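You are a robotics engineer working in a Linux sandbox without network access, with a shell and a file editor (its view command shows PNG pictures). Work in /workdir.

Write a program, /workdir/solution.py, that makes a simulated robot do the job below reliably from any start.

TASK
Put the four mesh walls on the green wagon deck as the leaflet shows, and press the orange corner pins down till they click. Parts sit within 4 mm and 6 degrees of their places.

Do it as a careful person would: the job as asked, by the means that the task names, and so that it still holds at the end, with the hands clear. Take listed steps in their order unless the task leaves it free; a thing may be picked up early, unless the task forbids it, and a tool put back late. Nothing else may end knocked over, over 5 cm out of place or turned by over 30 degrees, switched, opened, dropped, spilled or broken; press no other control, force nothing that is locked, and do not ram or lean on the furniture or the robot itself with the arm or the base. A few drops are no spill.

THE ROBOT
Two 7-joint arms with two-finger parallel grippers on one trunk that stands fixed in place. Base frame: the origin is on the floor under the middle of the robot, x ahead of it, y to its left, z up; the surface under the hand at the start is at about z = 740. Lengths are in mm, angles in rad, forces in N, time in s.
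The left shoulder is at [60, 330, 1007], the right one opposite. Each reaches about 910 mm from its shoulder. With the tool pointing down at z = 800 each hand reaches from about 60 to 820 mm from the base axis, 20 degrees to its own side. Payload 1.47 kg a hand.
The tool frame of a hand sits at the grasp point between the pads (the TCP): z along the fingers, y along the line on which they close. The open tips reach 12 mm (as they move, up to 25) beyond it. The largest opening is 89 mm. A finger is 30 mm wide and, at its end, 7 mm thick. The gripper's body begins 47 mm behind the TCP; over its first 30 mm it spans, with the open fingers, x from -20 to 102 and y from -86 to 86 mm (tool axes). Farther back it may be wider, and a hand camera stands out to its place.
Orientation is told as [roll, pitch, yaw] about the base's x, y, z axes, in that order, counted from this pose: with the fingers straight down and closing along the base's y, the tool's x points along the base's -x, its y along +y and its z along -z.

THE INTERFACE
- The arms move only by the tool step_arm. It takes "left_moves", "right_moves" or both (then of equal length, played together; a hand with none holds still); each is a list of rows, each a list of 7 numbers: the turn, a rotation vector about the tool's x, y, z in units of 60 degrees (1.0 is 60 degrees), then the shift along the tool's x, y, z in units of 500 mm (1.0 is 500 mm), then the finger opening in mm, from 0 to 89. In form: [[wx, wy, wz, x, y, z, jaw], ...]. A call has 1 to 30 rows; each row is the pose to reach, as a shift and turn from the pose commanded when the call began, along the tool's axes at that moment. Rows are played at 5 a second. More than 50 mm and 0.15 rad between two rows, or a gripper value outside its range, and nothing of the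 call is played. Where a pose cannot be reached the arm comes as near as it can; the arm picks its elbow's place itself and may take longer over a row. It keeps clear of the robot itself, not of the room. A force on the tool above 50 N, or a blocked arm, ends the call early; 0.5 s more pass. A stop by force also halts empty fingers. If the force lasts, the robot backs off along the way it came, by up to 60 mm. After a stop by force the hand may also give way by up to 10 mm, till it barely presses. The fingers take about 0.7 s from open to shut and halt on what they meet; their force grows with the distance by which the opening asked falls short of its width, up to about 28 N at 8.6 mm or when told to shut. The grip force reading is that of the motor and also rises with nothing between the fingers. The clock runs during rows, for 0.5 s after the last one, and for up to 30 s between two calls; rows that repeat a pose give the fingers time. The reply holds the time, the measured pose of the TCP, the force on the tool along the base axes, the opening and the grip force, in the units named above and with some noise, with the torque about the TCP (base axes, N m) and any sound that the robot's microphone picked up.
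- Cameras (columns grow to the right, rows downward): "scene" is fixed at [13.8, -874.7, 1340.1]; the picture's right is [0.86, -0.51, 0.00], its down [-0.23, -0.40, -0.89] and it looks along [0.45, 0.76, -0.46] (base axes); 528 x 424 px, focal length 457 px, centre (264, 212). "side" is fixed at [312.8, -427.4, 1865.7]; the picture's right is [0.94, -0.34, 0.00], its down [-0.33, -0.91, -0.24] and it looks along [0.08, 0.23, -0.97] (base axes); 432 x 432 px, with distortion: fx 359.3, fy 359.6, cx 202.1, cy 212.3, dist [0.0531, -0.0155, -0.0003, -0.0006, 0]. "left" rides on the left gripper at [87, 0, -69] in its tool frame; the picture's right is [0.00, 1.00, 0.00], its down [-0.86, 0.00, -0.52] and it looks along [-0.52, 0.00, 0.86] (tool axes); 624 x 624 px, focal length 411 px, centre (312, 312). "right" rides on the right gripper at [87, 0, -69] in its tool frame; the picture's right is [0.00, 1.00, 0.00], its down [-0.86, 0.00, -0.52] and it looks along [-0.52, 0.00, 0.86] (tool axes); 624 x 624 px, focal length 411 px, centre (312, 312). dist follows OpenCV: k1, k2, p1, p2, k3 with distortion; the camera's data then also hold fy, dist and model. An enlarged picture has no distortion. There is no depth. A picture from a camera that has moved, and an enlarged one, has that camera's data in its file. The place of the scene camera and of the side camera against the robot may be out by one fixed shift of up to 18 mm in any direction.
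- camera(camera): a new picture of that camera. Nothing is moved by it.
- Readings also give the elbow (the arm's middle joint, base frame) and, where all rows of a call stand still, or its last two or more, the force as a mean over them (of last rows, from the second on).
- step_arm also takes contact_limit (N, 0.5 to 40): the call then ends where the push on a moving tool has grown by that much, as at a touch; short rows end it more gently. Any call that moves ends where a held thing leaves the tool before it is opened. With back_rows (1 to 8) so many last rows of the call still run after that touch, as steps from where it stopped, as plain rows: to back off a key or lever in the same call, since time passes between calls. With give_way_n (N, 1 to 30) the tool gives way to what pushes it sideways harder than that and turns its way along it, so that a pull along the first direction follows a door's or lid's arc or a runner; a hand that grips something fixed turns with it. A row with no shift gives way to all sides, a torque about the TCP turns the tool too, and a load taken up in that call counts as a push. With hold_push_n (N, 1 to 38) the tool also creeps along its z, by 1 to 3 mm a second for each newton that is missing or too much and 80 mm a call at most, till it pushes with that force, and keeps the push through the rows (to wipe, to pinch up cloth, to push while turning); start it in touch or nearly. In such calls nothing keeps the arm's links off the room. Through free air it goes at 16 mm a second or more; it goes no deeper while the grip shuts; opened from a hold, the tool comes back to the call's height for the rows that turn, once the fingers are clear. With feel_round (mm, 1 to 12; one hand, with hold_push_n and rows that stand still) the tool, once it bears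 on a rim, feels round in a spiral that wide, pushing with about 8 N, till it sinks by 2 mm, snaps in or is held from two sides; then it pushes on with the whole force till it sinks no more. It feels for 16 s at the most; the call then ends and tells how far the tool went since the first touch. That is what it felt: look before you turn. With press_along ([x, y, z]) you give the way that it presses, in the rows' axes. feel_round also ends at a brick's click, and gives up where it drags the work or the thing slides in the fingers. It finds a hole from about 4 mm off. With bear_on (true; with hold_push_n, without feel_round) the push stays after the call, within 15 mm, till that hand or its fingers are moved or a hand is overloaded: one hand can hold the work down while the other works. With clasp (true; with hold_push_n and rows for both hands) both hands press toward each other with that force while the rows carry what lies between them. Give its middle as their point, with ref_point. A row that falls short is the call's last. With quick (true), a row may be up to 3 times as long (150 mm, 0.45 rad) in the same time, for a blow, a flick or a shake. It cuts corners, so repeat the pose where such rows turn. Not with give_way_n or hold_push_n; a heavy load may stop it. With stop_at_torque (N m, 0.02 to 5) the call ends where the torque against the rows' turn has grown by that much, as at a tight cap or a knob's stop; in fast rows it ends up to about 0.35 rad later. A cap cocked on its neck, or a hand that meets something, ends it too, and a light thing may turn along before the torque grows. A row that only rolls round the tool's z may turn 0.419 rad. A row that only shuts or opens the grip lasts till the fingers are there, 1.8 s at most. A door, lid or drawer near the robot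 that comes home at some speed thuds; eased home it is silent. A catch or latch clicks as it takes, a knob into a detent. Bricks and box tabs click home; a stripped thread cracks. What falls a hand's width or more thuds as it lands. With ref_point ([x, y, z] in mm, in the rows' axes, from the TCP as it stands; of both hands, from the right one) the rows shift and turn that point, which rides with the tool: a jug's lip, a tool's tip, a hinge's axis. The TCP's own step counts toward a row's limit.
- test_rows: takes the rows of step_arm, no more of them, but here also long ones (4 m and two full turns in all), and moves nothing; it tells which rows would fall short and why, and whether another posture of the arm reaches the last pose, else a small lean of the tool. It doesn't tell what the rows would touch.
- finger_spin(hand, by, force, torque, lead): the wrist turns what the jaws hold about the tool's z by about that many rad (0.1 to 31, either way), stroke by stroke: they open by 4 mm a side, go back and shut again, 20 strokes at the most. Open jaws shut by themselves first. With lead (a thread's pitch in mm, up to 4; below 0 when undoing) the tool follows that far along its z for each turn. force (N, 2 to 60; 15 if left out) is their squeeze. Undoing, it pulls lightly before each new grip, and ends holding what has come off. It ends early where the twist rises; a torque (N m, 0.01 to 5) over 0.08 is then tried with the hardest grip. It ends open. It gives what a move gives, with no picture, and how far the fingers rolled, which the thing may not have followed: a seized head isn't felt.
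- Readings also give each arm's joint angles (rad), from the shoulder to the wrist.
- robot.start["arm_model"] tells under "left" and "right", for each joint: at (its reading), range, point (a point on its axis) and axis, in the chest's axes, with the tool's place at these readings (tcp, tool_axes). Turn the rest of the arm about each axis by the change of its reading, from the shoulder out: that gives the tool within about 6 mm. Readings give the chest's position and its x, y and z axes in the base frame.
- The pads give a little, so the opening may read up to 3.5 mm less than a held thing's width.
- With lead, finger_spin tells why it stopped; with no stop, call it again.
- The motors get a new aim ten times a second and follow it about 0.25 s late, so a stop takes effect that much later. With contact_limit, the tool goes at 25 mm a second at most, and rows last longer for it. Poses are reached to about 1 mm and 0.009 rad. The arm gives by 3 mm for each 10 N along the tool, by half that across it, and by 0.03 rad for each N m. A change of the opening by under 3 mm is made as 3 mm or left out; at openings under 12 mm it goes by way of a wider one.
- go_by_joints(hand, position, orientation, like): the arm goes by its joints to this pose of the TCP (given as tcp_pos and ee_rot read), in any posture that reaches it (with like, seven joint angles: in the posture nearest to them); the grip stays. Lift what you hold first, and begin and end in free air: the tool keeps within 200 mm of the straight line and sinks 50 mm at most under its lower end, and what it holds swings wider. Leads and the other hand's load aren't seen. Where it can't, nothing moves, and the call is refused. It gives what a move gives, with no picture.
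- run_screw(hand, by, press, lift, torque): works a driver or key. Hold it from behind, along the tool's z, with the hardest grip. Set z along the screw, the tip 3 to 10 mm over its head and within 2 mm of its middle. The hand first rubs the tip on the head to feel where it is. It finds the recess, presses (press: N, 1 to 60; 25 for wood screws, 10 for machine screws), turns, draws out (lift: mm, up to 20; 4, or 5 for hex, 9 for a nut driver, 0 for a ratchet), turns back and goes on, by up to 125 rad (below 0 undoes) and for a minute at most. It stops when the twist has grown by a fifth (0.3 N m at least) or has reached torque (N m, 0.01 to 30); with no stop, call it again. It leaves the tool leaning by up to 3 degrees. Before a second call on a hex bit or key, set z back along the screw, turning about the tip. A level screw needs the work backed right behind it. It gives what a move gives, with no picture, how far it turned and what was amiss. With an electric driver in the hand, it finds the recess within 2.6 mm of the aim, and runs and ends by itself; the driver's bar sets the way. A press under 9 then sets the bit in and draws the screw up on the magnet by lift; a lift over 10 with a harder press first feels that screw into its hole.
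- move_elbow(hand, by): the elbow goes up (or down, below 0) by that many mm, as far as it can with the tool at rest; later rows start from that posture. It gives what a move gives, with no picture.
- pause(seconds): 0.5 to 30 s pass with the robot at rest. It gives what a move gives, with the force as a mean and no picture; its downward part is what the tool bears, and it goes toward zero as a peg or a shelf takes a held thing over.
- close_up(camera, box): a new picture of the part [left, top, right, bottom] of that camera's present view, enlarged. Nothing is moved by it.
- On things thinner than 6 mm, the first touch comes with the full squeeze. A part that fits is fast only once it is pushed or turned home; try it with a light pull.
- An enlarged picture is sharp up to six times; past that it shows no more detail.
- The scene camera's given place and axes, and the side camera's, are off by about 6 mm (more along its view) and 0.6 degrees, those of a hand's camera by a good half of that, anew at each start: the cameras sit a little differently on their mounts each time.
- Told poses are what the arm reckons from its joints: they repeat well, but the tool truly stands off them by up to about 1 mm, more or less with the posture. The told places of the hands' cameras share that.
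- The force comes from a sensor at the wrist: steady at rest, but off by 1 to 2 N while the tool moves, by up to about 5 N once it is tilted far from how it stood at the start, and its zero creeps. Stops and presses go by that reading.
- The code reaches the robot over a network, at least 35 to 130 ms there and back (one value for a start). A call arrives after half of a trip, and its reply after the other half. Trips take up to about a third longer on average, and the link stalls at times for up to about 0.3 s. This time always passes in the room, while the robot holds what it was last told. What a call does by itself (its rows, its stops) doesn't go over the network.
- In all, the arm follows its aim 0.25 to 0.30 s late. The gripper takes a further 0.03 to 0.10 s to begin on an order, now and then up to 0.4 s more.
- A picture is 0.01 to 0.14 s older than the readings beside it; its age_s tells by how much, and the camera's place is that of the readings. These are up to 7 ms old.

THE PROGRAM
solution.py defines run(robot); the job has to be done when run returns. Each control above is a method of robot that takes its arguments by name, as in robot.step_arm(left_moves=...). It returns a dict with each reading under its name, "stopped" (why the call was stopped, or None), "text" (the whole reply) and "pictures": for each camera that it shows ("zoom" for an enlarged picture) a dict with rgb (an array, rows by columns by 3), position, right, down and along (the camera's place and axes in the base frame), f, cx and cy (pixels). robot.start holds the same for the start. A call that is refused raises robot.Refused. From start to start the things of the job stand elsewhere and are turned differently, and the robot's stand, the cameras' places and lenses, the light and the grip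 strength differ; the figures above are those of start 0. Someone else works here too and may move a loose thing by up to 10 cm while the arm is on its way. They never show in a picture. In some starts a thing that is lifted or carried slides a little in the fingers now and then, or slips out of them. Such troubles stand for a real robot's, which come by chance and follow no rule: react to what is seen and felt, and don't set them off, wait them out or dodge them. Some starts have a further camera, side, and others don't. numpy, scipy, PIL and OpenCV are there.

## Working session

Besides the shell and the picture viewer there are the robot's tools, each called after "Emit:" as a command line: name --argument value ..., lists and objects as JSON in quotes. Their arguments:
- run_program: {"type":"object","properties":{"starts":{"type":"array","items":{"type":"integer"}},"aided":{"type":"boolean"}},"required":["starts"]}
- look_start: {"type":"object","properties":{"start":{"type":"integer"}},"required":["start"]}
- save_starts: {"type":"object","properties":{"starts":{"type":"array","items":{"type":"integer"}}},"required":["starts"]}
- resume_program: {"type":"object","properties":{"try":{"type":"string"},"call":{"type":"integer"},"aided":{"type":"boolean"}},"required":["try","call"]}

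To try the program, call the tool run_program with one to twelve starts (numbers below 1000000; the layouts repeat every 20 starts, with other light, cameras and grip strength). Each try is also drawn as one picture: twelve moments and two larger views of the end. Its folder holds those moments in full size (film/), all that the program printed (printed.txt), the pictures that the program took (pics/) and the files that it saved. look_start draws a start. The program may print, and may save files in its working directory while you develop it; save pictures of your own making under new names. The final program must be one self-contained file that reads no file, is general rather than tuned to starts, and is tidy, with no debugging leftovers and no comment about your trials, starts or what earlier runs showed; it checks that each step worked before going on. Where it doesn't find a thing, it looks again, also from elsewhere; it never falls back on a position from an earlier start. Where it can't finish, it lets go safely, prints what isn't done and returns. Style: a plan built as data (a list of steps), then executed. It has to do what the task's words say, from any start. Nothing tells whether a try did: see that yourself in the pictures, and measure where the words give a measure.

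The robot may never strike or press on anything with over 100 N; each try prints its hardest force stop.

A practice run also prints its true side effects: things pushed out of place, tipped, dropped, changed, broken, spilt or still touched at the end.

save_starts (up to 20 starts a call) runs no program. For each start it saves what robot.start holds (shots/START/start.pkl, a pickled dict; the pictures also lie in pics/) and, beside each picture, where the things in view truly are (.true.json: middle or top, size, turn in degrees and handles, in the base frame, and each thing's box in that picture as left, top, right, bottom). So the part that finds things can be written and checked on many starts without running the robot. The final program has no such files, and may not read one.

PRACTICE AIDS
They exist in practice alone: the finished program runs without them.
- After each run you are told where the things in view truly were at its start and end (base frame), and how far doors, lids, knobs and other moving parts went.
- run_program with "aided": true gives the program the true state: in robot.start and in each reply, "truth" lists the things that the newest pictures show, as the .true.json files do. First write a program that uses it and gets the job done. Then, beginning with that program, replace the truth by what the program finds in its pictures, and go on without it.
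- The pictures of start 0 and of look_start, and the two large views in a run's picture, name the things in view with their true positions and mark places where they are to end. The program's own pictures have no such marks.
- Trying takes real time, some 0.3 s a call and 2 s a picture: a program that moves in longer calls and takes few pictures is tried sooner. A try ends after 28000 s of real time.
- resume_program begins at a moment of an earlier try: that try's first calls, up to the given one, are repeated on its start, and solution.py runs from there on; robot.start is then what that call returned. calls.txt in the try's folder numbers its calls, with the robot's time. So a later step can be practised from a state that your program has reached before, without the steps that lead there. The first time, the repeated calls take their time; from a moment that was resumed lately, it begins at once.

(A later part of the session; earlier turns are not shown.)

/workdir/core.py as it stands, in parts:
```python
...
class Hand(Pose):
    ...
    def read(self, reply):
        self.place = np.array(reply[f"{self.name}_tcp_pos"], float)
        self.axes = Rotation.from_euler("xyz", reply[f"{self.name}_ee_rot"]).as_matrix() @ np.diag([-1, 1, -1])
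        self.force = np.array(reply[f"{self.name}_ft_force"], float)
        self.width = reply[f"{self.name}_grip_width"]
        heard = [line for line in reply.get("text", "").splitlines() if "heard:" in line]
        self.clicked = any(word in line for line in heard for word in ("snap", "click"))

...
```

```bash
cd /workdir && sed -n 800,1250p core.py
```

```text
    return abs(axes[2, 2]) > np.cos(0.035)


class Job:
    def __init__(self, robot):
        self.hands = self.left, self.right = Hand(robot, "left"), Hand(robot, "right")
        self.walls, self.pins = [], []

    def helper_of(self, hand):
        return self.right if hand is self.left else self.left

    # Looking the kit over

    def clear_hands(self):
        for hand in self.hands:
            hand.rise_to(PARK[2] - 30)
        for hand in sorted(self.hands, key=lambda hand: -hand.side * hand.place[1]):
            hand.park()

    def find_deck(self):
        for hand in self.hands:
            for place, heading, lean in DECK_SEARCH:
                hand.put_camera(place * hand.mirror, heading * hand.side, lean)
                view = hand.look()
                deck = match_deck(view)
                if deck is not None:
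                    return hand, fit_deck([view], deck, hand.mount, 12, [0] * 6 + [20, 20, 20, 0.1])[0]
            hand.park()
        raise Trouble("the deck was not found")

    def survey(self, hand, deck, aside=0):
        """Look the kit over with one hand, and gauge its camera's mount on the deck's holes."""
        views = []
        for place, heading, lean in SURVEY_FROM_DECK:
            hand.put_camera(deck.place + np.add(place, [aside, aside, 0]) * hand.mirror, heading * hand.side, lean)
            views.append(hand.look())
        hand.park()
        for reach in (14, 4):
            deck, mount, agreed = fit_deck(views, deck, hand.mount, reach, [4] * 3 + [0.007] * 3 + [20, 20, 20, 0.1])
            hand.deck, hand.mount = deck, mount
        return views, agreed >= 24

    def find_kit(self):
        first, deck = self.find_deck()
        views = []
        for aside in (0, 35, -35):
            gauged = []
            for hand in (first, self.helper_of(first)):
                new_views, good = self.survey(hand, deck, aside)
                views += new_views
                gauged.append(good)
            deck, self.walls = first.deck, []
            for kind in (LONG_SIDE, LONG_SIDE, SHORT_END, SHORT_END):
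                pose = find_standing_wall(views, deck, kind, [wall.eyes() for wall in self.walls])
                self.walls += [] if pose is None else [Wall(kind, pose)]
            self.pins = [Pin(head) for head in find_heads(views, deck, [])]
            if all(gauged) and len(self.walls) == len(self.pins) == 4:
                return
        raise Trouble(f"only {len(self.walls)} walls and {len(self.pins)} pins were made out round the deck")

    # The plan

    def plan(self):
        """The leaflet's order: the short ends, the long sides, then the pins."""
        corners = {(x > 0, y > 0): np.array([x, y, 0.0]) for x, y, _ in CORNERS}
        steps = []

        def walls(kind):
            return sorted((wall for wall in self.walls if wall.kind is kind), key=lambda wall: -wall.pose.place[1])

        for hand, wall in zip(self.hands, walls(SHORT_END)):
            ends = np.array([corners[far, hand is self.left] for far in (False, True)])
            steps.append(Step(1, f"the {hand.name} short end", self.stand_wall, hand, wall, ends))
        for hand, wall in zip(self.hands, walls(LONG_SIDE)):
            far = (hand is self.left) == (self.left.deck.place[1] >= 0)
            ends = np.array([corners[far, left] for left in (False, True)])
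            steps.append(Step(2, f"the {'far' if far else 'near'} long side", self.stand_wall, hand, wall, ends))
        pins = sorted(self.pins, key=lambda pin: -pin.head[1])
        for hand, pair in zip(self.hands, (pins[:2], pins[2:])):
            for far, pin in zip((False, True), sorted(pair, key=lambda pin: pin.head[0])):
                text = f"the {'far' if far else 'near'} {hand.name} pin"
                steps.append(Step(3, text, self.lock_corner, hand, pin, corners[far, hand is self.left]))
        return steps

    def carry_out(self, step):
        """Repeat a step's action until that finds its part in place. Returns whether it did."""
        helper = self.helper_of(step.hand)
        for _ in range(ATTEMPTS):
            try:
                if step.action(step.hand, step.part, step.on_deck):
                    return True
            except Trouble as trouble:
                print(f"{step.text}: {trouble}")
                if distance(helper.place, PARK * helper.mirror) > 20:
                    helper.back_off()
                    helper.park()
                step.hand.back_off()
        return False

    # Finding a wall

    def green_things(self, hand, wall):
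        """The corners of boxes round the deck's bars and round all walls but one."""
        return ([hand.deck.point(box_points(*bar)) for bar in DECK_BARS]
                + [other.pose.point(other.kind.bounds()) for other in self.walls if other is not wall])

    def sight_wall(self, hand, kind, guess):
        """The pose of a wall by its eyes if it stands upright where it is guessed to, or None."""
        eyes = guess.point(kind.eyes())
        for end in np.argsort(distance(eyes, hand.place)):
            eye = hand.pinpoint(eyes[end], guess.axes[:, 1], spot_eye)
            if eye is None or (np.abs((eye - eyes[end]) @ guess.axes) > [25, 5, 5.5]).any():
                return None
            eyes[end] = eye
        return kind.standing(eyes) if abs(distance(*eyes) - kind.eye_span) < 3 else None

    def search_wall(self, hand, wall, near):
        """The pose of a wall that stands, leans or lies round about a pose, or None."""
        for _ in range(3):
            middle = near.point(WALL_MIDDLE)
            views = hand.look_round(middle, near.axes[:, 0], wall.kind.length)
            near = fit_wall(views, wall.kind, middle, self.green_things(hand, wall))
            if near is None or distance(near.point(WALL_MIDDLE), middle) < 80:
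                return near
        return None

    def locate_wall(self, hand, wall, seat):
        """Find a wall where it was taken, where it was last seen, or else round about these places."""
        def sightings():
            places = [pose for pose in (wall.taken_to, wall.pose) if pose is not None]
            yield from (self.sight_wall(hand, wall.kind, pose) for pose in places if is_straight(pose.axes))
            yield from (self.search_wall(hand, wall, pose) for pose in (*places, seat, Pose(hand.deck.place, seat.axes)))

        pose = next(filter(None, sightings()), None)
        if pose is None:
            raise Trouble("it is not seen anywhere")
        wall.pose, wall.taken_to = pose, None

    # Picking a wall up

    def choose_grip(self, hand, wall):
        """The plainest grip on a wall for which the hand has room and reach, and the wall's pose to go with it."""
        balls = [(other.pose.point(box_points((-other.kind.eye_span / 2, 0, 6), (other.kind.eye_span / 2, 0, 94),
                                              (50, 1, 10))), BAR / 2) for other in self.walls if other is not wall]
        balls += [(pin.head - np.outer(np.linspace(0, PIN_LENGTH, 20), UP), HEAD_WIDTH / 2) for pin in self.pins]
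        balls += [(hand.deck.point(box_points((-125, -210, 0), (125, 210, 0), (21, 35, 1))), 0),
                  (level_grid(np.append(wall.pose.place[:2], hand.deck.place[2] - DECK_ABOVE_TABLE), 240, 20), 0)]
        middles = np.concatenate([points.reshape(-1, 3) for points, _ in balls])
        radii = np.concatenate([np.full(points.size // 3, radius) for points, radius in balls])

        def cost(choice):
            grip, pose = choice
            tool = pose @ grip.on_wall()
            x, y, z = tool.own(middles).T[..., None]
            least_x, most_x, most_y, most_z = HAND_BLOCKS.T
            gaps = np.maximum(np.maximum(least_x - x, x - most_x), np.maximum(np.abs(y) - most_y, z - most_z))
            crowding = max(0, 4 - (gaps.min(axis=1) - radii).min())
            stretch = max(0, distance(tool.point(WRIST), SHOULDER * hand.mirror) - WRIST_REACH)
            lean = np.arccos(np.clip(-tool.axes[2, 2], -1, 1))
            missed = sum(distance(tool.point(WRIST / 4), other.point(WRIST / 4)) < 20 for other in wall.missed_grips)
            awkward = abs(grip.along) / 30 + (6 if grip.pinches() else 12 * abs(grip.roll)) + 6 * lean ** 3
            return crowding + stretch / 5 + awkward + 4 * missed - 0.3 * tool.axes[:, 0] @ [1, -hand.side, 0]

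        return min(product(GRIPS, (wall.pose, wall.pose.end_for_end())), key=cost)

    def pick_up(self, hand, wall):
        """Get a wall into the hand by its top bar. Returns whether it surely sits square in the fingers."""
        grip, wall.pose = self.choose_grip(hand, wall)
        tool = wall.pose @ grip.on_wall()
        wall.missed_grips.append(tool)
        hand.take(tool, BAR, feel=8 * grip.pinches())
        wall.missed_grips.pop()
        wall.in_hand = grip.on_wall().inverse()
        wall.in_hand.place[0] = hand.put_back_at.own(wall.pose.point(WALL_FOOT))[0]
        if grip.pinches():
            self.regrip(hand, wall)
        return is_straight(wall.pose.axes) and not grip.roll

    def gauge_wall(self, hand, wall):
        """Show a held wall to the other hand's camera, to learn how it sits in the fingers."""
        helper = self.helper_of(hand)
        showing = Pose(SHOWING_PLACE * hand.mirror, facing(0))
        hand.carry_over(showing, TURNING_HEIGHT if hand.axes[2, 2] > -0.5 else CARRY_HEIGHT)
        hand.travel(showing)
        middle = (hand @ wall.in_hand).point(WALL_MIDDLE)
        seen = fit_wall(helper.look_across(middle), wall.kind, middle, self.green_things(helper, wall))
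        helper.park()
        if seen is None:
            raise Trouble("it is not seen in the fingers")
        wall.in_hand = hand.inverse() @ (seen if seen.axes[:, 0] @ hand.axes[:, 0] > 0 else seen.end_for_end())
        bar = wall.in_hand.point(BAR / 2 * UP)
        if abs(bar[1]) < BAR / 2:  # The pads centre the top bar and line it up more truly than it is seen.
            line = wall.in_hand.axes[:, 0]
            wall.in_hand = Pose(-bar[1] * LEFT, turned(-np.arctan2(line[1], line[0]) * UP)) @ wall.in_hand

    def pass_wall(self, giver, taker, wall, grip):
        """Hand a wall over in the air; grip is the taker's pose in the wall's frame."""
        tool = giver @ wall.in_hand @ grip
        taker.travel(taker.clear_of(tool))
        try:
            taker.grasp(tool, BAR, play=22)
        except Trouble:
            taker.withdraw()
            raise
        wall.in_hand = grip.inverse()
        taker.put_back_at = Pose(taker.deck.point(WALL_MIDDLE), facing(taker.inward))
        giver.withdraw()

    def regrip(self, hand, wall):
        """Change a pinch for the plain grip, while the other hand lets the wall hang from its end post."""
        def bring(holder, axes):
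            tool = Pose(PASSING_PLACE * hand.mirror, axes) @ Pose(-WALL_MIDDLE, np.eye(3)) @ wall.in_hand.inverse()
            holder.carry_over(tool, TURNING_HEIGHT)
            holder.travel(tool)

        helper, sideways = self.helper_of(hand), facing(hand.inward, QUARTER)
        self.gauge_wall(hand, wall)
        face_on = sideways @ turned(np.sign(wall.in_hand.axes[2, 1]) * QUARTER * AHEAD)
        bring(hand, face_on)
        end_post = np.array([wall.kind.length / 2 - GRIP_DEPTH, 0, WALL_HEIGHT / 2 + wall.kind.eye_drop / 2])
        self.pass_wall(hand, helper, wall, Pose(end_post, face_on.T @ facing(0)))
        bring(helper, sideways)
        self.pass_wall(helper, hand, wall, Grip().on_wall())

    # Standing a wall on the deck

    def seat_of(self, hand, wall, corners):
        """A wall's pose between two corners, turned the way that suits the hand."""
        ends = hand.deck.point(corners)
        return Pose(ends.mean(axis=0) + WALL_HEIGHT * UP, upright_along(ends[1] - ends[0], [1, -hand.side, 0]))

    def check_deck(self, hand, wall, seat):
        """Measure the deck afresh from over a wall's seat, with the hand turned as it will be there."""
        heading = np.arctan2(seat.axes[1, 0], seat.axes[0, 0])
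        hand.put_camera(seat.point([wall.kind.eye_span / 2 - 40, 0, GRIP_DEPTH - 340]), heading, 0.0)
        deck, _, agreed = fit_deck([hand.look()], hand.deck, hand.mount, 10, [0] * 6 + [1.5, 1.5, 0, 0.005])
        if agreed >= 2:
            hand.deck = deck

    def stand_wall(self, hand, wall, corners):
        seat = self.seat_of(hand, wall, corners)
        self.locate_wall(hand, wall, seat)
        seated_eyes = seat.point(wall.kind.eyes())
        if is_straight(wall.pose.axes) and min(distance(wall.eyes()[::way], seated_eyes).max() for way in (1, -1)) < 3.5:
            return True
        self.check_deck(hand, wall, seat)
        seat = self.seat_of(hand, wall, corners)
        square = self.pick_up(hand, wall)
        for sure in (square, False, False):
            if not sure:
                self.gauge_wall(hand, wall)
            hand.carry_over(seat @ wall.in_hand.inverse())
            wall.taken_to = seat
            if self.lower_wall(hand, wall, seat):
                hand.let_go()
                return False
        raise Trouble("its pegs do not find their holes")

    def lower_wall(self, hand, wall, seat):
        """Lower a held wall's pegs into their holes, feeling about for them. Returns whether they went in."""
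        def foot():
            lever = wall.in_hand.point(WALL_FOOT)
            if is_straight(wall.in_hand.axes):
                depth = held_wall_depth(hand.look_closely(hand.point([62, 0, 0]), 20), hand)
                lever[2] = lever[2] if depth is None else WALL_HEIGHT + depth
            return lever

        sill = Pose(seat.point(WALL_FOOT), seat.axes @ wall.in_hand.axes.T)
        hand.settle(sill.moved((WALL_HEIGHT + 10) * UP), foot())
        hand.shift(-(WALL_HEIGHT - PEG_LENGTH) * UP, stride=8, contact_limit=5)
        for along, across in FEELING_PATTERN:
            lever = foot()
            hand.settle(sill.moved(seat.axes @ [along, across, -PEG_LENGTH - 10]), lever)
            hand.shift(-(PEG_LENGTH + 20) * UP, stride=5, contact_limit=8)
            if hand.point(lever)[2] - sill.place[2] < 0.7 * PEG_LENGTH:
                return True
            hand.shift(14 * UP, stride=10)
        return False

    # Pins

    def locate_pin(self, hand, pin):
        """Find a pin where it was taken, where it was last seen, or else round about these places."""
        def guesses():
            places = [head for head in (pin.taken_to, pin.head) if head is not None]
            yield from places
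            views = sum((hand.look_round(head, AHEAD, PIN_LENGTH) for head in places), [])
            yield from find_heads(views, hand.deck, [other.head for other in self.pins if other is not pin])

        for guess in guesses():
            head = hand.pinpoint(guess, hand.deck.axes[:, 0], spot_head)
            if head is not None:
                pin.head, pin.taken_to = head, None
                return
        raise Trouble("it is not seen anywhere")

    def lock_corner(self, hand, pin, corner):
        place = hand.deck.point(corner + WALL_HEIGHT * UP)
        eye = Pose(place, upright_along(hand.deck.axes[:, 1], place - hand.deck.place))
        self.locate_pin(hand, pin)
        top = pin.head + HEAD_SEEN_BELOW_TOP * UP
        if distance(top[:2], place[:2]) < 8 and top[2] > place[2]:
            if pin.clicked and top[2] < place[2] + HEAD_HEIGHT + 12:
                return True
            pin.clicked = self.press_pin(hand, top[2], eye)
            pin.taken_to = np.append(place[:2], hand.place[2] - SHUT_TIPS - HEAD_SEEN_BELOW_TOP)
            hand.move(eye.at_height(hand.place[2] + 100))
            return False
        if top[2] < hand.deck.place[2] + PIN_LENGTH / 2:
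            raise Trouble("it has fallen over")
        hand.take(Pose(top - GRIP_DEPTH * UP, eye.axes), HEAD_WIDTH)
        hand.carry_over(eye)
        pin.taken_to = place + 80 * UP
        self.thread_pin(hand, eye)
        hand.let_go()
        return False

    def thread_pin(self, hand, eye):
        """Lower a held pin through a corner's two eyes, aiming its tip at the upper one by sight."""
        def look():
            view = hand.look_closely(hand.point([0, 0, 50]), 52)
            reach = held_pin_reach(view, hand)
            return view, np.array([0, 0, PIN_LENGTH - GRIP_DEPTH if reach is None else reach])

        lever = look()[1]
        for along, across in FEELING_PATTERN:
            hand.settle(eye.moved(20 * UP), lever)
            view, lever = look()
            tip = spot_tip(view, hand.point(lever))
            if tip is not None:
                lever = hand.own(tip)
            pixel = spot_eye(view, eye.place, 5)
            target = eye if pixel is None else Pose(view.on_level(pixel, eye.place[2]), eye.axes)
            hand.settle(target.moved(eye.axes @ [along, across, -12]), lever)
            dragged = hand.shift(-70 * UP, stride=5, contact_limit=3)
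            depth = eye.place[2] - hand.point(look()[1])[2]
            if depth > 35 and (dragged or tip is not None):
                return
            hand.shift((depth + 20) * UP, stride=10)
        raise Trouble("its tip does not find the eyes")

    def press_pin(self, hand, top_z, eye):
        """Press a threaded pin home with the shut fingertips. Returns whether it is latched there."""
        home_z = eye.place[2] + HEAD_HEIGHT + SHUT_TIPS
        start = eye.at_height(top_z + SHUT_TIPS + 12)
        hand.jaw = 0
        hand.travel(start.at_height(max(start.place[2] + 20, hand.place[2])))
        hand.travel(start)
        hand.settle(start)
        unloaded = hand.force
        hand.shift(-25 * UP, stride=5, contact_limit=3)
        for _ in range(26):
            push = hand.force - unloaded
            if hand.clicked or push[2] > PRESS_FORCE or hand.place[2] < home_z - 5:
                break
            tip_in_deck = hand.place[2] < home_z + 13
            sideways = 0.4 * push[:2] if tip_in_deck else beyond((eye.place - hand.place)[:2], 0.4)
            hand.shift(np.append(sideways, -6), beyond(hand.turn_to(eye.axes), 0.004))
        clicked = hand.clicked
        if clicked:
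            hand.shift(-2.5 * UP)
        return clicked or (push[2] > PRESS_FORCE and hand.place[2] < home_z + 1)


def run(robot):
    job = Job(robot)
    try:
        job.clear_hands()
        job.find_kit()
    except Trouble as trouble:
        print(f"Nothing is assembled: {trouble}.")
        job.clear_hands()
        return
    undone = []
    for step in job.plan():
        blocked = any(earlier.stage < step.stage for earlier in undone)
        if blocked or not job.carry_out(step):
            undone.append(step)
        if not blocked:
            step.hand.park()
    print("Not done: " + ", ".join(step.text for step in undone) + "." if undone else "The wagon bed is assembled.")
```

```bash
cd /workdir && cat devtail.py && cat res.sh && cat mkresume.py && cat lg.sh && cat drops.py && ls runs | tail -30
```

```text
# ======== development only ========
import warnings; warnings.simplefilter("ignore", UserWarning)
import pickle as _pk, time as _tm, traceback as _tb, functools as _ft
np.set_printoptions(suppress=True, precision=2, linewidth=220)
_LOG = open("log.txt", "w"); _REC = []; _T = [0.0]; _N = [0]
def log(*a): print("%6.1f #%d" % (_T[0], _N[0]), *a, file=_LOG, flush=True)
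class _Proxy:
    def __init__(s, r): s._r = r; s.start = r.start; s.Refused = r.Refused
    def __getattr__(s, n):
        def f(**kw):
            try: out = getattr(s._r, n)(**kw)
            except s.Refused as e: log("REFUSED", n, e); raise
            _N[0] += 1
            _T[0] = out.get("time_s", _T[0])
            h = kw.get("hand") or kw.get("camera") or ("left" if "left_moves" in kw else "right")
            if n in ("camera", "close_up"): log("      pic", n, h, kw.get("box", ""))
            else:
                extra = [l[:110] for l in out["text"].split("\n") if "heard:" in l]
                log("      ", n[:4], h[0], np.array(out[h + "_tcp_pos"]), np.array(out[h + "_ee_rot"]).round(3).tolist(), "F", out[h + "_ft_force"], "T", out[h + "_ft_torque"], "w", out[h + "_grip_width"],
                    "q", np.round(out[h + "_joint angles"], 1).tolist(), (out["stopped"] or "")[:60], *extra)
            if out.get("truth") is not None and n in ("camera", "close_up"):
                T = out["truth"]; T = T["things"] if isinstance(T, dict) else T
                if n == "camera": log("       truth", [(t["centre"], t["yaw"], t["tilt"]) for t in T if t["tilt"] or t["centre"][2] > 900])
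                _REC.append((_N[0], T))
            return out
        return f
def _show(x):
    if isinstance(x, np.ndarray): return str(x.round(2).tolist()) if x.size < 10 else "arr"
    if isinstance(x, (tuple, list)): return "(" + ", ".join(_show(y) for y in x) + ")" if len(x) < 6 else "[%d]" % len(x)
    if isinstance(x, (Hand, View)): return "."
    if isinstance(x, Pose): return "P(%s %s)" % (x.place.round(1).tolist(), np.degrees(Rotation.from_matrix(x.axes).as_euler("xyz")).round(1).tolist())
    if isinstance(x, Grip): return "Grip(%d,%.2f,%d)" % (x.along, x.roll, x.bar_z)
    if isinstance(x, Wall): return "W" + _show(x.in_hand)
    if isinstance(x, (float, np.floating)): return "%.2f" % x
    if isinstance(x, Step): return x.text
    if isinstance(x, (int, bool, str, type(None), np.bool_)): return str(x)
    return "."
def _trace(f, name):
    @_ft.wraps(f)
    def g(*a, **k):
        try: r = f(*a, **k)
        except Trouble as e: log(name, _show(a), "TROUBLE", e); raise
        log(name, _show(a), "->", _show(r)); return r
    return g
for _n in ("match_deck", "fit_deck", "find_standing_wall", "fit_wall", "find_heads", "spot_eye", "spot_head", "held_wall_depth", "held_pin_reach", "spot_tip"):
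    if _n in globals(): globals()[_n] = _trace(globals()[_n], _n)
for _c, _ns in ((Hand, ("pinpoint", "grasp")), (Job, ("carry_out", "sight_wall", "lower_wall", "choose_grip", "gauge_wall", "pass_wall", "thread_pin", "press_pin"))):
    for _n in _ns:
        if hasattr(_c, _n): setattr(_c, _n, _trace(getattr(_c, _n), _n))
_climb = climb
def climb(*a):
    r = _climb(*a); log("   climb %.3f" % r[0]); return r
_co = Job.carry_out
def _co2(self, step):
    _pk.dump(dict(text=step.text, hands=[(h.mount, h.deck.place, np.arctan2(h.deck.axes[1, 0], h.deck.axes[0, 0])) for h in self.hands], walls=[("short end" if w.kind is SHORT_END else "long side", w.eyes()) for w in self.walls], pins=[(p.head, p.clicked) for p in self.pins]), open("state_%d.pkl" % _N[0], "wb"))
    log("STEP", step.text)
    return _co(self, step)
Job.carry_out = _co2
_run = run
def run(robot):
    try: _run(_Proxy(robot))
    except Exception: log(_tb.format_exc()); raise
    finally:
        if _REC: _pk.dump(_REC, open("truth.pkl", "wb"))
python3 mkresume.py 019_start61:194 019_start62:277 019_start65:148 019_start66:127 019_start68:93 019_start72:184 019_start74:95 019_start76:125 019_start77:163 019_start63:56 017_start59:129 016_start54:54 "$@" > /dev/null
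"""python3 mkresume.py run:call ... -> solution.py that can resume any of these (only the step that was running)"""
import sys,glob,pickle,re,numpy as np
tab=[]
for a in sys.argv[1:]:
    if ':' not in a: continue
    run,call=a.split(':'); call=int(call)
    f=max((f for f in glob.glob(f'runs/{run}/state_*.pkl') if int(re.findall(r'_(\d+)\.pkl',f)[0])<=call),key=lambda f:int(re.findall(r'_(\d+)\.pkl',f)[0]))
    st=pickle.load(open(f,'rb'))
    line=[l for l in open(f'runs/{run}/log.txt') if f' #{call} ' in l and ' F [' in l][0]
    t=float(line.split()[0]); pos=[float(x) for x in re.search(r'\[(.*?)\]',line).group(1).split()]
    tab.append((t,pos,st['text'],[(m.tolist(),d.tolist(),float(y)) for m,d,y in st['hands']],[(k,e.tolist()) for k,e in st['walls']],[(h.tolist(),bool(c)) for h,c in st['pins']]))
src=open('core.py').read()+open('devtail.py').read()+'''
_TAB=%r
_ALL=%r
def _run(robot):
    job = Job(robot)
    t, pos, text, hands, walls, pins = min(_TAB, key=lambda e: min(distance(h.place, np.array(e[1])) for h in job.hands) + abs(e[0] - robot.start["time_s"]))
    for h, (m, d, y) in zip(job.hands, hands): h.mount, h.deck = np.array(m), Pose(np.array(d), turned(y * UP))
    for k, e in walls:
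        kind = SHORT_END if k == "short end" else LONG_SIDE; job.walls.append(Wall(kind, kind.standing(np.array(e))))
    job.pins = [Pin(np.array(h), None, c) for h, c in pins]
    steps = job.plan(); i = [s.text for s in steps].index(text)
    for step in steps[i:] if _ALL else steps[i:i+1]:
        step.hand.back_off()
        ok = job.carry_out(step); step.hand.park(); print(step.text, ok, _T[0], _N[0])
        if not ok: break
''' % (tab,'all' in sys.argv)
open('solution.py','w').write(src); print([(e[0],e[2]) for e in tab])
#!/bin/bash
# lg.sh run from to : compact log
awk -v a=$2 -v b=$3 '{n=substr($2,2)+0; if(n>=a&&n<=b) print}' runs/$1/log.txt | grep -v " pic \|spot_eye\|spot_head" | sed -E 's/ q \[[^]]*\]//; s/ +/ /g; s/, /,/g; s/^ ?[0-9.]+ //; s/stopped in row/ST/' | cut -c1-${4:-170}


# ======== practice only: drop a wall on purpose and record how it lands ========
class _Done(Exception): pass
_S = {}
_co3 = Job.carry_out
def _co4(self, step):
    _S["job"], _S["step"] = self, step; _S["n"] = _S.get("n", -1) + 1
    return _co3(self, step)
Job.carry_out = _co4
_carry = Hand.carry_over
def _carry2(self, point, axes):
    rng = _S["rng"]
    if _S["n"] != _S["which"]: return _carry(self, point, axes)
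    job, step = _S["job"], _S["step"]
    if _S["mode"] < 0.7:
        a = rng.uniform(0, 2*np.pi)
        self.shift(rng.uniform(70, 130) * UP + rng.uniform(2, 4.5) * level_direction(a), rng.normal(0, 0.004, 3))
    else:
        self.rise_to(self.deck.middle[2] + CARRY_HEIGHT)
        self.shift(np.append((point - self.place)[:2] * rng.uniform(0.15, 1.0), 0))
    where = self.place.copy()
    self.set_jaw(16); self.holding = False
    self.let_go()
    call = _N[0]
    line = unit((step.part.eyes[1] - step.part.eyes[0]) * [1, 1, 0]); side = np.cross(UP, line); span = step.part.kind.eye_span
    pics = []
    for a in (-0.5, -0.17, 0.17, 0.5):
        for b in (-130, 0, 130):
            self.put_camera_over(np.append((where + a * (span + 60) * line + b * side)[:2], self.deck.middle[2] + 200))
            r = self.robot.camera(camera=self.name); pics.append((a, b, r["pictures"][self.name]))
            T = r["truth"]; T = T["things"] if isinstance(T, dict) else T
            if a == -0.17 and b == 0: truth = T
    _pk.dump(dict(call=call, where=where, mode=_S["mode"], text=step.text, hand=self.name, mount=self.mount, deck=(self.deck.middle, self.deck.yaw), pics=pics, truth=truth,
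                  index=job.walls.index(step.part), walls=[(w.kind.name, w.eyes) for w in job.walls], pins=[p.head for p in job.pins]), open("drop.pkl", "wb"))
    print(step.text, "mode %.2f" % _S["mode"], "call", call, [(t["centre"], t["yaw"], t["tilt"]) for t in truth if t["tilt"]])
    raise _Done
Hand.carry_over = _carry2
_run2 = run
def run(robot):
    rng = _S["rng"] = np.random.default_rng(int(np.asarray(robot.start["pictures"]["scene"]["rgb"]).sum()))
    _S["which"], _S["mode"] = rng.integers(4), rng.random()
    try: _run2(robot)
    except _Done: pass
017_start41
017_start42
017_start43
017_start45
017_start48
017_start49
017_start50
017_start52
017_start53
017_start57
017_start58
017_start59
018_start14
019_start60
019_start61
019_start62
019_start63
019_start65
019_start66
019_start68
019_start69
019_start72
019_start74
019_start76
019_start77
020_start66
021_start63
022_start74
023_start77
024_start54
```

```bash
cd /workdir && ls runs/022_start74 && cat runs/022_start74/printed.txt | head -20 && ./lg.sh 022_start74 0 400 170 | grep -v "w 88\|climb" | head -90
```

```text
calls.txt
film
film.png
log.txt
pics
printed.txt
solution.py
state_1.pkl
truth.pkl
the right short end: the fingers did not close on it
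the right short end: the fingers did not close on it
the right short end True 415.4 175
#1 step r [ 467.4 -219.3 1039.3] [0.005,0.004,-3.142] F [0.2,0.0,0.0] T [0.01,0.02,0.01] w 64.0 
#1 STEP the right short end
#5 pinpoint (.,[577.82,-233.6,849.92],[0.0,-1.0,0.0],.) -> None
#5 sight_wall (.,.,.,P([462.8,-233.6,871.9] [180.0,0.0,0.0])) -> None
#7 truth [([470.0,-245.0,772.0],-2.0,103)]
#9 truth [([470.0,-245.0,772.0],-2.0,103)]
#11 truth [([470.0,-245.0,772.0],-2.0,103)]
#13 truth [([470.0,-245.0,772.0],-2.0,103)]
#15 truth [([470.0,-245.0,772.0],-2.0,103)]
#17 truth [([470.0,-245.0,772.0],-2.0,103)]
#19 truth [([470.0,-245.0,772.0],-2.0,103)]
#21 truth [([470.0,-245.0,772.0],-2.0,103)]
#23 truth [([470.0,-245.0,772.0],-2.0,103)]
#23 fit_wall ([9],.,[462.82,-233.6,821.92],[9]) -> P([465.7,-301.3,759.2] [-76.6,0.5,-1.6])
#25 truth [([470.0,-245.0,772.0],-2.0,103)]
#25 fit_deck ((.),P([471.9,50.2,772.1] [0.0,0.0,-0.1]),[-0.03,3.87,0.81,0.0,-0.0,0.0],10,[10]) -> (P([472.1,50.5,772.1] [0.0,0.0,-0.1]),[-0.03,3.87,0.81,0.0,-0.0,0.0],5)
#25 choose_grip (.,.,WNone) -> (Grip(0,-1.57,94),P([465.7,-301.3,759.2] [-76.6,0.5,-1.6]))
#26 step r [ 467.7 -245.7 930.9] [-0.234,-0.01,3.112] F [0.3,0.0,0.5] T [-0.01,0.03,0.01] w 32.4 
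#27 step r [ 468.8 -229.8 863.1] [-0.232,-0.01,3.112] F [0.1,-0.2,0.4] T [0.02,0.01,0.01] w 32.4 
#28 step r [ 468.6 -217.3 811.4] [-0.232,-0.01,3.112] F [0.4,-0.2,0.0] T [0.03,0.06,0.02] w 32.4 
#29 step r [ 468.6 -217.4 811.5] [-0.232,-0.01,3.112] F [0.5,-0.1,0.2] T [0.01,0.06,0.02] w 32.4 
#30 step r [ 468.6 -214.5 801.5] [-0.23,-0.011,3.112] F [0.3,-0.6,1.1] T [0.04,0.01,0.01] w 32.4 ST 6 (right hand): the force on the tool changed
#31 step r [ 468.6 -214.5 801.6] [-0.23,-0.011,3.112] F [0.2,-0.4,0.2] T [0.06,0.02,0.02] w 0.0 
#31 grasp (.,P([468.4,-215.5,804.3] [-166.6,0.5,-1.6]),12,10,8) TROUBLE the fingers did not close on it
#32 step r [ 468.6 -214.5 801.6] [-0.23,-0.011,3.112] F [0.1,-0.3,0.2] T [0.03,0.01,0.01] w 20.0 
#33 step r [ 467.6 -214.4 1002.1] [-0.232,-0.009,3.112] F [0.2,-0.3,0.0] T [0.06,0.02,0.01] w 20.0 
#35 truth [([470.0,-240.0,773.0],-1.0,105)]
#37 truth [([470.0,-240.0,773.0],-1.0,105)]
#39 truth [([470.0,-240.0,773.0],-1.0,105)]
#41 truth [([470.0,-240.0,773.0],-1.0,105)]
#43 truth [([470.0,-240.0,773.0],-1.0,105)]
#45 truth [([470.0,-240.0,773.0],-1.0,105)]
#47 truth [([470.0,-240.0,773.0],-1.0,105)]
#49 truth [([470.0,-240.0,773.0],-1.0,105)]
#51 truth [([470.0,-240.0,773.0],-1.0,105)]
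#51 fit_wall ([9],.,[467.11,-252.68,770.75],[9]) -> P([466.5,-296.2,758.6] [74.9,-0.1,179.0])
#53 truth [([470.0,-240.0,773.0],-1.0,105)]
#53 fit_deck ((.),P([472.1,50.5,772.1] [0.0,0.0,-0.1]),[-0.03,3.87,0.81,0.0,-0.0,0.0],10,[10]) -> (P([472.3,50.5,772.1] [0.0,0.0,-0.1]),[-0.03,3.87,0.81,0.0,-0.0,0.0],5)
#53 choose_grip (.,.,WNone) -> (Grip(-20,-1.57,94),P([466.5,-296.2,758.6] [-74.9,0.1,-1.0]))
#54 step r [ 447.2 -245.4 931.8] [-0.265,-0.003,3.126] F [0.2,-0.4,0.5] T [0.04,0.02,0.01] w 31.6 
#55 step r [ 447.3 -227.1 864.8] [-0.265,-0.003,3.126] F [0.3,-0.2,0.5] T [0.01,0.04,0.02] w 31.6 
#56 step r [ 448.8 -213.9 813.9] [-0.264,-0.003,3.126] F [0.3,-0.2,0.0] T [0.02,0.04,0.01] w 31.6 
#57 step r [ 447.6 -213.4 814.1] [-0.264,-0.003,3.126] F [0.2,-0.1,0.1] T [0.02,0.03,0.01] w 31.6 
#58 step r [ 448.2 -210.3 802.1] [-0.264,-0.003,3.126] F [0.3,-0.2,1.2] T [0.08,0.04,0.02] w 31.6 ST 6 (right hand): the force on the tool changed
#59 step r [ 448.2 -210.5 802.1] [-0.264,-0.003,3.126] F [0.1,-1.2,0.0] T [0.03,0.04,0.0] w 0.0 
#59 grasp (.,P([448.0,-211.4,806.4] [-164.9,0.1,-1.0]),12,10,8) TROUBLE the fingers did not close on it
#60 step r [ 448.1 -210.5 802.1] [-0.264,-0.003,3.126] F [0.2,-0.2,0.2] T [0.02,0.02,0.01] w 20.0 
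#61 step r [ 447.7 -210.4 1002. ] [-0.264,-0.003,3.128] F [0.4,-0.3,0.1] T [0.05,0.06,0.01] w 20.0 
#63 truth [([470.0,-237.0,771.0],-1.0,90)]
#65 truth [([470.0,-237.0,771.0],-1.0,90)]
#67 truth [([470.0,-237.0,771.0],-1.0,90)]
#69 truth [([470.0,-237.0,771.0],-1.0,90)]
#71 truth [([470.0,-237.0,771.0],-1.0,90)]
#73 truth [([470.0,-237.0,771.0],-1.0,90)]
#75 truth [([470.0,-237.0,771.0],-1.0,90)]
#77 truth [([470.0,-237.0,771.0],-1.0,90)]
#79 truth [([470.0,-237.0,771.0],-1.0,90)]
#79 fit_wall ([9],.,[467.34,-247.94,771.67],[9]) -> P([466.5,-295.4,772.0] [90.2,-0.2,179.0])
#81 truth [([470.0,-237.0,771.0],-1.0,90)]
#81 fit_deck ((.),P([472.3,50.5,772.1] [0.0,0.0,-0.1]),[-0.03,3.87,0.81,0.0,-0.0,0.0],10,[10]) -> (P([471.8,50.7,772.1] [0.0,0.0,-0.1]),[-0.03,3.87,0.81,0.0,-0.0,0.0],5)
#81 choose_grip (.,.,WNone) -> (Grip(0,-1.57,94),P([466.5,-295.4,772.0] [-90.2,0.2,-1.0]))
#82 step r [ 468.3 -200.3 925.6] [0.001,-0.002,3.119] F [0.0,-0.6,0.4] T [0.1,-0.01,0.01] w 31.6 
#83 step r [ 468.6 -201.3 855.9] [0.001,-0.007,3.129] F [0.2,-0.2,-0.3] T [0.03,0.02,0.01] w 31.6 
#84 step r [ 468.9 -201.4 803.4] [0.007,0.0,3.121] F [0.3,-0.2,-0.2] T [0.04,0.04,0.01] w 31.6 
#85 step r [ 468.6 -200.9 797.7] [0.007,0.0,3.121] F [-0.1,-0.1,0.1] T [0.04,-0.01,0.01] w 31.6 ST 5 (right hand): the force on the tool changed
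#86 step r [ 468.6 -201.8 798. ] [0.007,0.0,3.121] F [-0.3,-1.8,0.8] T [0.02,0.0,-0.01] w 11.9 
#86 grasp (.,P([468.3,-201.4,795.7] [179.8,0.2,-1.0]),12,10,8) -> None
#87 step r [ 468.5 -201.1 827.2] [0.003,-0.002,3.121] F [-0.1,-0.3,-2.6] T [0.17,-0.01,0.0] w 11.9 
#88 step r [ 469. -201.3 1040.2] [0.007,-0.002,3.123] F [0.0,-0.2,-2.9] T [0.15,-0.01,0.0] w 11.9 
#89 step r [ 419.6 -48.7 1070.1] [0.002,0.002,3.138] F [0.2,-0.1,-3.1] T [0.15,0.03,0.01] w 11.9 
#90 step r [ 420.3 -50.3 1070. ] [-0.002,0.002,-3.136] F [-0.1,-0.3,-2.9] T [0.16,-0.02,0.0] w 11.9 
#92 truth [([422.0,-86.0,1043.0],0.0,91)]
#94 truth [([422.0,-86.0,1043.0],0.0,91)]
#96 truth [([422.0,-86.0,1043.0],0.0,91)]
#98 truth [([422.0,-86.0,1043.0],0.0,91)]
#98 fit_wall ((.,.,.,.),.,[420.21,-94.25,1045.91],[9]) -> P([423.0,-145.6,1043.2] [-88.9,0.0,0.3])
#99 gauge_wall (.,.,WP([2.1,95.3,26.6] [91.0,-0.1,-0.0])) -> None
#100 step r [ 420.7 -50.9 1162.2] [-0.002,0.002,-3.136] F [-0.3,-0.5,-2.9] T [0.19,-0.04,-0.01] w 11.9 
#101 step r [ 314.8 105.9 1161.8] [-1.443,1.564,-3.039] F [0.8,-1.3,-1.8] T [-0.18,0.09,0.11] w 11.9 
#102 step r [ 314.5 104.8 1108.8] [3.124,1.567,1.538] F [0.4,-1.2,-1.9] T [-0.18,0.08,0.06] w 11.9 
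#104 step l [ 348.4 129.9 1257.2] [-0.004,0.005,-3.138] F [0.3,-0.6,-0.8] T [0.1,0.04,-0.02] w 55.9 
#105 step l [ 350. 129.6 1197.1] [0.005,0.0,-3.138] F [0.4,-0.9,-0.4] T [0.13,0.05,-0.01] w 55.9 
#106 step l [ 350.1 129.6 1197.1] [0.005,0.0,-3.138] F [0.3,-0.8,-0.3] T [0.12,0.05,-0.02] w 55.9 
#107 step l [ 348.4 129.1 1197.2] [-0.004,0.004,-3.138] F [0.3,-0.9,-0.7] T [0.12,0.05,-0.02] w 55.9 
#108 step l [ 349.1 130. 1197.1] [-0.004,0.004,-3.138] F [0.4,-0.9,-0.5] T [0.14,0.06,-0.01] w 55.9 
#109 step l [ 349.2 130.4 1197.1] [-0.005,0.004,-3.14] F [0.4,1.2,-0.2] T [0.22,0.02,-0.12] w 11.6 
#109 grasp (.,P([349.2,129.7,1197.0] [-179.9,-0.0,0.1]),12) -> None
#110 step r [ 313.9 105.4 1108.2] [-3.14,1.56,1.557] F [0.6,-1.0,0.9] T [-0.13,-0.04,0.09] w 60.5 
#111 step r [ 313.4 40.2 1108.3] [3.122,1.56,1.536] F [0.5,-1.1,1.0] T [-0.15,-0.03,0.07] w 60.5 
#112 step r [ 313.5 -90.2 1107.7] [3.098,1.561,1.511] F [0.5,-1.2,1.2] T [-0.18,-0.03,0.07] w 60.5 
```

```bash
cd /workdir && cat core.py devtail.py > solution.py && python3 -c "import ast;ast.parse(open('solution.py').read())" && echo ok
```

```text
ok
```

Emit:
run_program --starts '[80,81,82,83]'

```text
start 80: the program ran to its end; ended at 516 s after 379 calls; force stops 0; side effects: none; picture: runs/025_start80/film.png
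truly, at the start (base frame, mm): short mesh end middle [419.0, 185.0, 811.0], turned 0.0 degrees; long mesh side middle [601.0, 120.0, 811.0], turned -90.0 degrees; short mesh end middle [419.0, -385.0, 811.0], turned 0.0 degrees; long mesh side middle [601.0, -320.0, 811.0], turned -90.0 degrees; corner pin middle [358.0, 265.0, 819.0], turned -90.0 degrees; corner pin middle [448.0, 265.0, 819.0], turned -90.0 degrees; corner pin middle [358.0, -465.0, 819.0], turned -90.0 degrees; corner pin middle [448.0, -465.0, 819.0], turned -90.0 degrees; wagon deck middle [424.0, -100.0, 762.0], turned -90.0 degrees; wagon bed kit board middle [453.0, -100.0, 768.0], turned -90.0 degrees
truly, at the end (base frame, mm): short mesh end middle [424.0, 100.0, 813.0], turned 0.0 degrees; long mesh side middle [310.0, -100.0, 813.0], turned -90.0 degrees; short mesh end middle [425.0, -300.0, 813.0], turned 0.0 degrees; long mesh side middle [539.0, -99.0, 814.0], turned -90.0 degrees; corner pin middle [309.0, 100.0, 827.0], turned -90.0 degrees; corner pin middle [539.0, 100.0, 827.0], turned -89.0 degrees; corner pin middle [309.0, -300.0, 827.0], turned -90.0 degrees; corner pin middle [539.0, -300.0, 827.0], turned -90.0 degrees
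The wagon bed is assembled.

start 81: the program ran to its end; ended at 518 s after 379 calls; force stops 0; side effects: none; picture: runs/025_start81/film.png
truly, at the start (base frame, mm): short mesh end middle [419.0, 185.0, 811.0], turned 0.0 degrees; long mesh side middle [601.0, 120.0, 811.0], turned -90.0 degrees; short mesh end middle [419.0, -385.0, 811.0], turned 0.0 degrees; long mesh side middle [601.0, -320.0, 811.0], turned -90.0 degrees; corner pin middle [358.0, 265.0, 819.0], turned -90.0 degrees; corner pin middle [448.0, 265.0, 819.0], turned -90.0 degrees; corner pin middle [358.0, -465.0, 819.0], turned -90.0 degrees; corner pin middle [448.0, -465.0, 819.0], turned -90.0 degrees; wagon deck middle [424.0, -100.0, 762.0], turned -90.0 degrees; wagon bed kit board middle [453.0, -100.0, 768.0], turned -90.0 degrees
truly, at the end (base frame, mm): short mesh end middle [424.0, 100.0, 813.0], turned 0.0 degrees; long mesh side middle [310.0, -99.0, 813.0], turned -90.0 degrees; short mesh end middle [425.0, -300.0, 813.0], turned 0.0 degrees; long mesh side middle [539.0, -99.0, 814.0], turned -90.0 degrees; corner pin middle [309.0, 100.0, 827.0], turned -91.0 degrees; corner pin middle [539.0, 100.0, 827.0], turned -91.0 degrees; corner pin middle [309.0, -300.0, 827.0], turned -90.0 degrees; corner pin middle [539.0, -300.0, 827.0], turned -90.0 degrees
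The wagon bed is assembled.

start 82: the program ran to its end; ended at 559 s after 378 calls; force stops 0; side effects: none; picture: runs/025_start82/film.png
truly, at the start (base frame, mm): short mesh end middle [369.0, 285.0, 811.0], turned 0.0 degrees; long mesh side middle [551.0, 220.0, 811.0], turned -90.0 degrees; short mesh end middle [369.0, -285.0, 811.0], turned 0.0 degrees; long mesh side middle [551.0, -220.0, 811.0], turned -90.0 degrees; corner pin middle [308.0, 365.0, 819.0], turned -90.0 degrees; corner pin middle [398.0, 365.0, 819.0], turned -90.0 degrees; corner pin middle [308.0, -365.0, 819.0], turned -90.0 degrees; corner pin middle [398.0, -365.0, 819.0], turned -90.0 degrees; wagon deck middle [374.0, 0.0, 762.0], turned -90.0 degrees; wagon bed kit board middle [403.0, 0.0, 768.0], turned -90.0 degrees
truly, at the end (base frame, mm): short mesh end middle [374.0, 200.0, 813.0], turned 0.0 degrees; long mesh side middle [259.0, 0.0, 813.0], turned -90.0 degrees; short mesh end middle [374.0, -200.0, 813.0], turned 0.0 degrees; long mesh side middle [489.0, 0.0, 813.0], turned -90.0 degrees; corner pin middle [259.0, 200.0, 827.0], turned -90.0 degrees; corner pin middle [489.0, 200.0, 827.0], turned -90.0 degrees; corner pin middle [259.0, -200.0, 827.0], turned -89.0 degrees; corner pin middle [489.0, -200.0, 827.0], turned -90.0 degrees
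The wagon bed is assembled.

start 83: the program ran to its end; ended at 821 s after 633 calls; force stops 0; side effects: none; picture: runs/025_start83/film.png
truly, at the start (base frame, mm): short mesh end middle [369.0, 235.0, 811.0], turned 0.0 degrees; long mesh side middle [551.0, 170.0, 811.0], turned -90.0 degrees; short mesh end middle [369.0, -335.0, 811.0], turned 0.0 degrees; long mesh side middle [551.0, -270.0, 811.0], turned -90.0 degrees; corner pin middle [308.0, 315.0, 819.0], turned -90.0 degrees; corner pin middle [398.0, 315.0, 819.0], turned -90.0 degrees; corner pin middle [308.0, -415.0, 819.0], turned -90.0 degrees; corner pin middle [398.0, -415.0, 819.0], turned -90.0 degrees; wagon deck middle [374.0, -50.0, 762.0], turned -90.0 degrees; wagon bed kit board middle [403.0, -50.0, 768.0], turned -90.0 degrees
truly, at the end (base frame, mm): short mesh end middle [374.0, 150.0, 813.0], turned 0.0 degrees; long mesh side middle [259.0, -50.0, 813.0], turned -90.0 degrees; short mesh end middle [374.0, -250.0, 813.0], turned 0.0 degrees; long mesh side middle [489.0, -50.0, 813.0], turned -90.0 degrees; corner pin middle [259.0, 150.0, 827.0], turned -90.0 degrees; corner pin middle [489.0, 150.0, 827.0], turned -90.0 degrees; corner pin middle [259.0, -250.0, 827.0], turned -90.0 degrees; corner pin middle [489.0, -250.0, 827.0], turned -89.0 degrees
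the near long side: it is not seen anywhere
the near long side: it is not seen anywhere
the near long side: it is not seen anywhere
The wagon bed is assembled.
```

```bash
cd /workdir && grep -n "STEP\|TROUBLE\|fit_wall\|sight_wall" runs/025_start83/log.txt | cut -c1-200
```

```text
48:  56.9 #36 STEP the left short end
63:  72.9 #44 sight_wall (., ., ., P([363.6, 235.4, 872.5] [180.0, 0.0, 0.0])) -> P([368.3, 234.9, 871.9] [180.0, 0.0, 0.2])
111: 117.9 #78 sight_wall (., ., ., P([374.2, 149.4, 872.5] [180.0, 0.0, 0.0])) -> P([373.9, 149.5, 873.8] [180.0, 0.0, 0.1])
115: 122.2 #80 STEP the right short end
130: 130.4 #88 sight_wall (., ., ., P([365.6, -336.6, 872.5] [180.0, 0.0, 0.0])) -> P([369.1, -335.4, 871.1] [180.0, 0.0, 0.1])
167: 167.5 #112 sight_wall (., ., ., P([374.1, -251.0, 871.3] [180.0, 0.0, -0.1])) -> P([374.5, -250.6, 870.9] [180.0, 0.0, 0.1])
171: 171.6 #114 STEP the near long side
186: 179.5 #122 sight_wall (., ., ., P([549.6, 169.4, 872.5] [180.0, 0.0, -90.0])) -> P([550.4, 170.0, 869.1] [180.0, 0.0, 90.0])
233: 229.3 #154 sight_wall (., ., ., P([259.0, -51.3, 872.5] [180.0, 0.0, -90.0])) -> None
241: 233.6 #158 sight_wall (., ., ., P([550.4, 170.0, 869.1] [180.0, 0.0, -90.0])) -> None
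263: 250.1 #176 fit_wall ([9], ., [258.95, -51.25, 822.53], [9]) -> None
285: 272.7 #194 fit_wall ([9], ., [550.44, 170.04, 819.12], [9]) -> None
307: 294.5 #212 fit_wall ([9], ., [258.95, -51.25, 822.53], [9]) -> None
329: 319.5 #230 fit_wall ([9], ., [373.95, -51.23, 722.53], [9]) -> None
338: 327.5 #235 sight_wall (., ., ., P([259.0, -51.3, 872.5] [180.0, 0.0, -90.0])) -> None
346: 331.9 #239 sight_wall (., ., ., P([550.4, 170.0, 869.1] [180.0, 0.0, -90.0])) -> None
368: 349.8 #257 fit_wall ([9], ., [258.95, -51.25, 822.53], [9]) -> None
390: 372.5 #275 fit_wall ([9], ., [550.44, 170.04, 819.12], [9]) -> None
412: 393.9 #293 fit_wall ([9], ., [258.95, -51.25, 822.53], [9]) -> None
434: 417.0 #311 fit_wall ([9], ., [373.95, -51.23, 722.53], [9]) -> None
443: 424.6 #316 sight_wall (., ., ., P([259.0, -51.3, 872.5] [180.0, 0.0, -90.0])) -> None
451: 428.9 #320 sight_wall (., ., ., P([550.4, 170.0, 869.1] [180.0, 0.0, -90.0])) -> None
473: 446.6 #338 fit_wall ([9], ., [258.95, -51.25, 822.53], [9]) -> None
495: 469.3 #356 fit_wall ([9], ., [550.44, 170.04, 819.12], [9]) -> None
517: 491.3 #374 fit_wall ([9], ., [258.95, -51.25, 822.53], [9]) -> None
539: 514.1 #392 fit_wall ([9], ., [373.95, -51.23, 722.53], [9]) -> None
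555: 526.6 #401 sight_wall (., ., ., P([259.0, -51.3, 872.5] [180.0, 0.0, -90.0])) -> P([258.3, -50.7, 874.5] [180.0, 0.0, 90.1])
559: 532.0 #403 STEP the far long side
574: 539.8 #411 sight_wall (., ., ., P([551.6, -270.6, 872.5] [180.0, 0.0, -90.0])) -> P([551.2, -270.2, 868.6] [180.0, 0.0, 90.0])
613: 581.7 #437 sight_wall (., ., ., P([489.6, -50.5, 871.3] [180.0, 0.0, 89.8])) -> P([489.1, -50.3, 871.9] [180.0, 0.0, 89.8])
617: 585.5 #439 STEP the near left pin
682: 640.1 #485 STEP the far left pin
748: 696.3 #532 STEP the near right pin
818: 759.5 #583 STEP the far right pin
```

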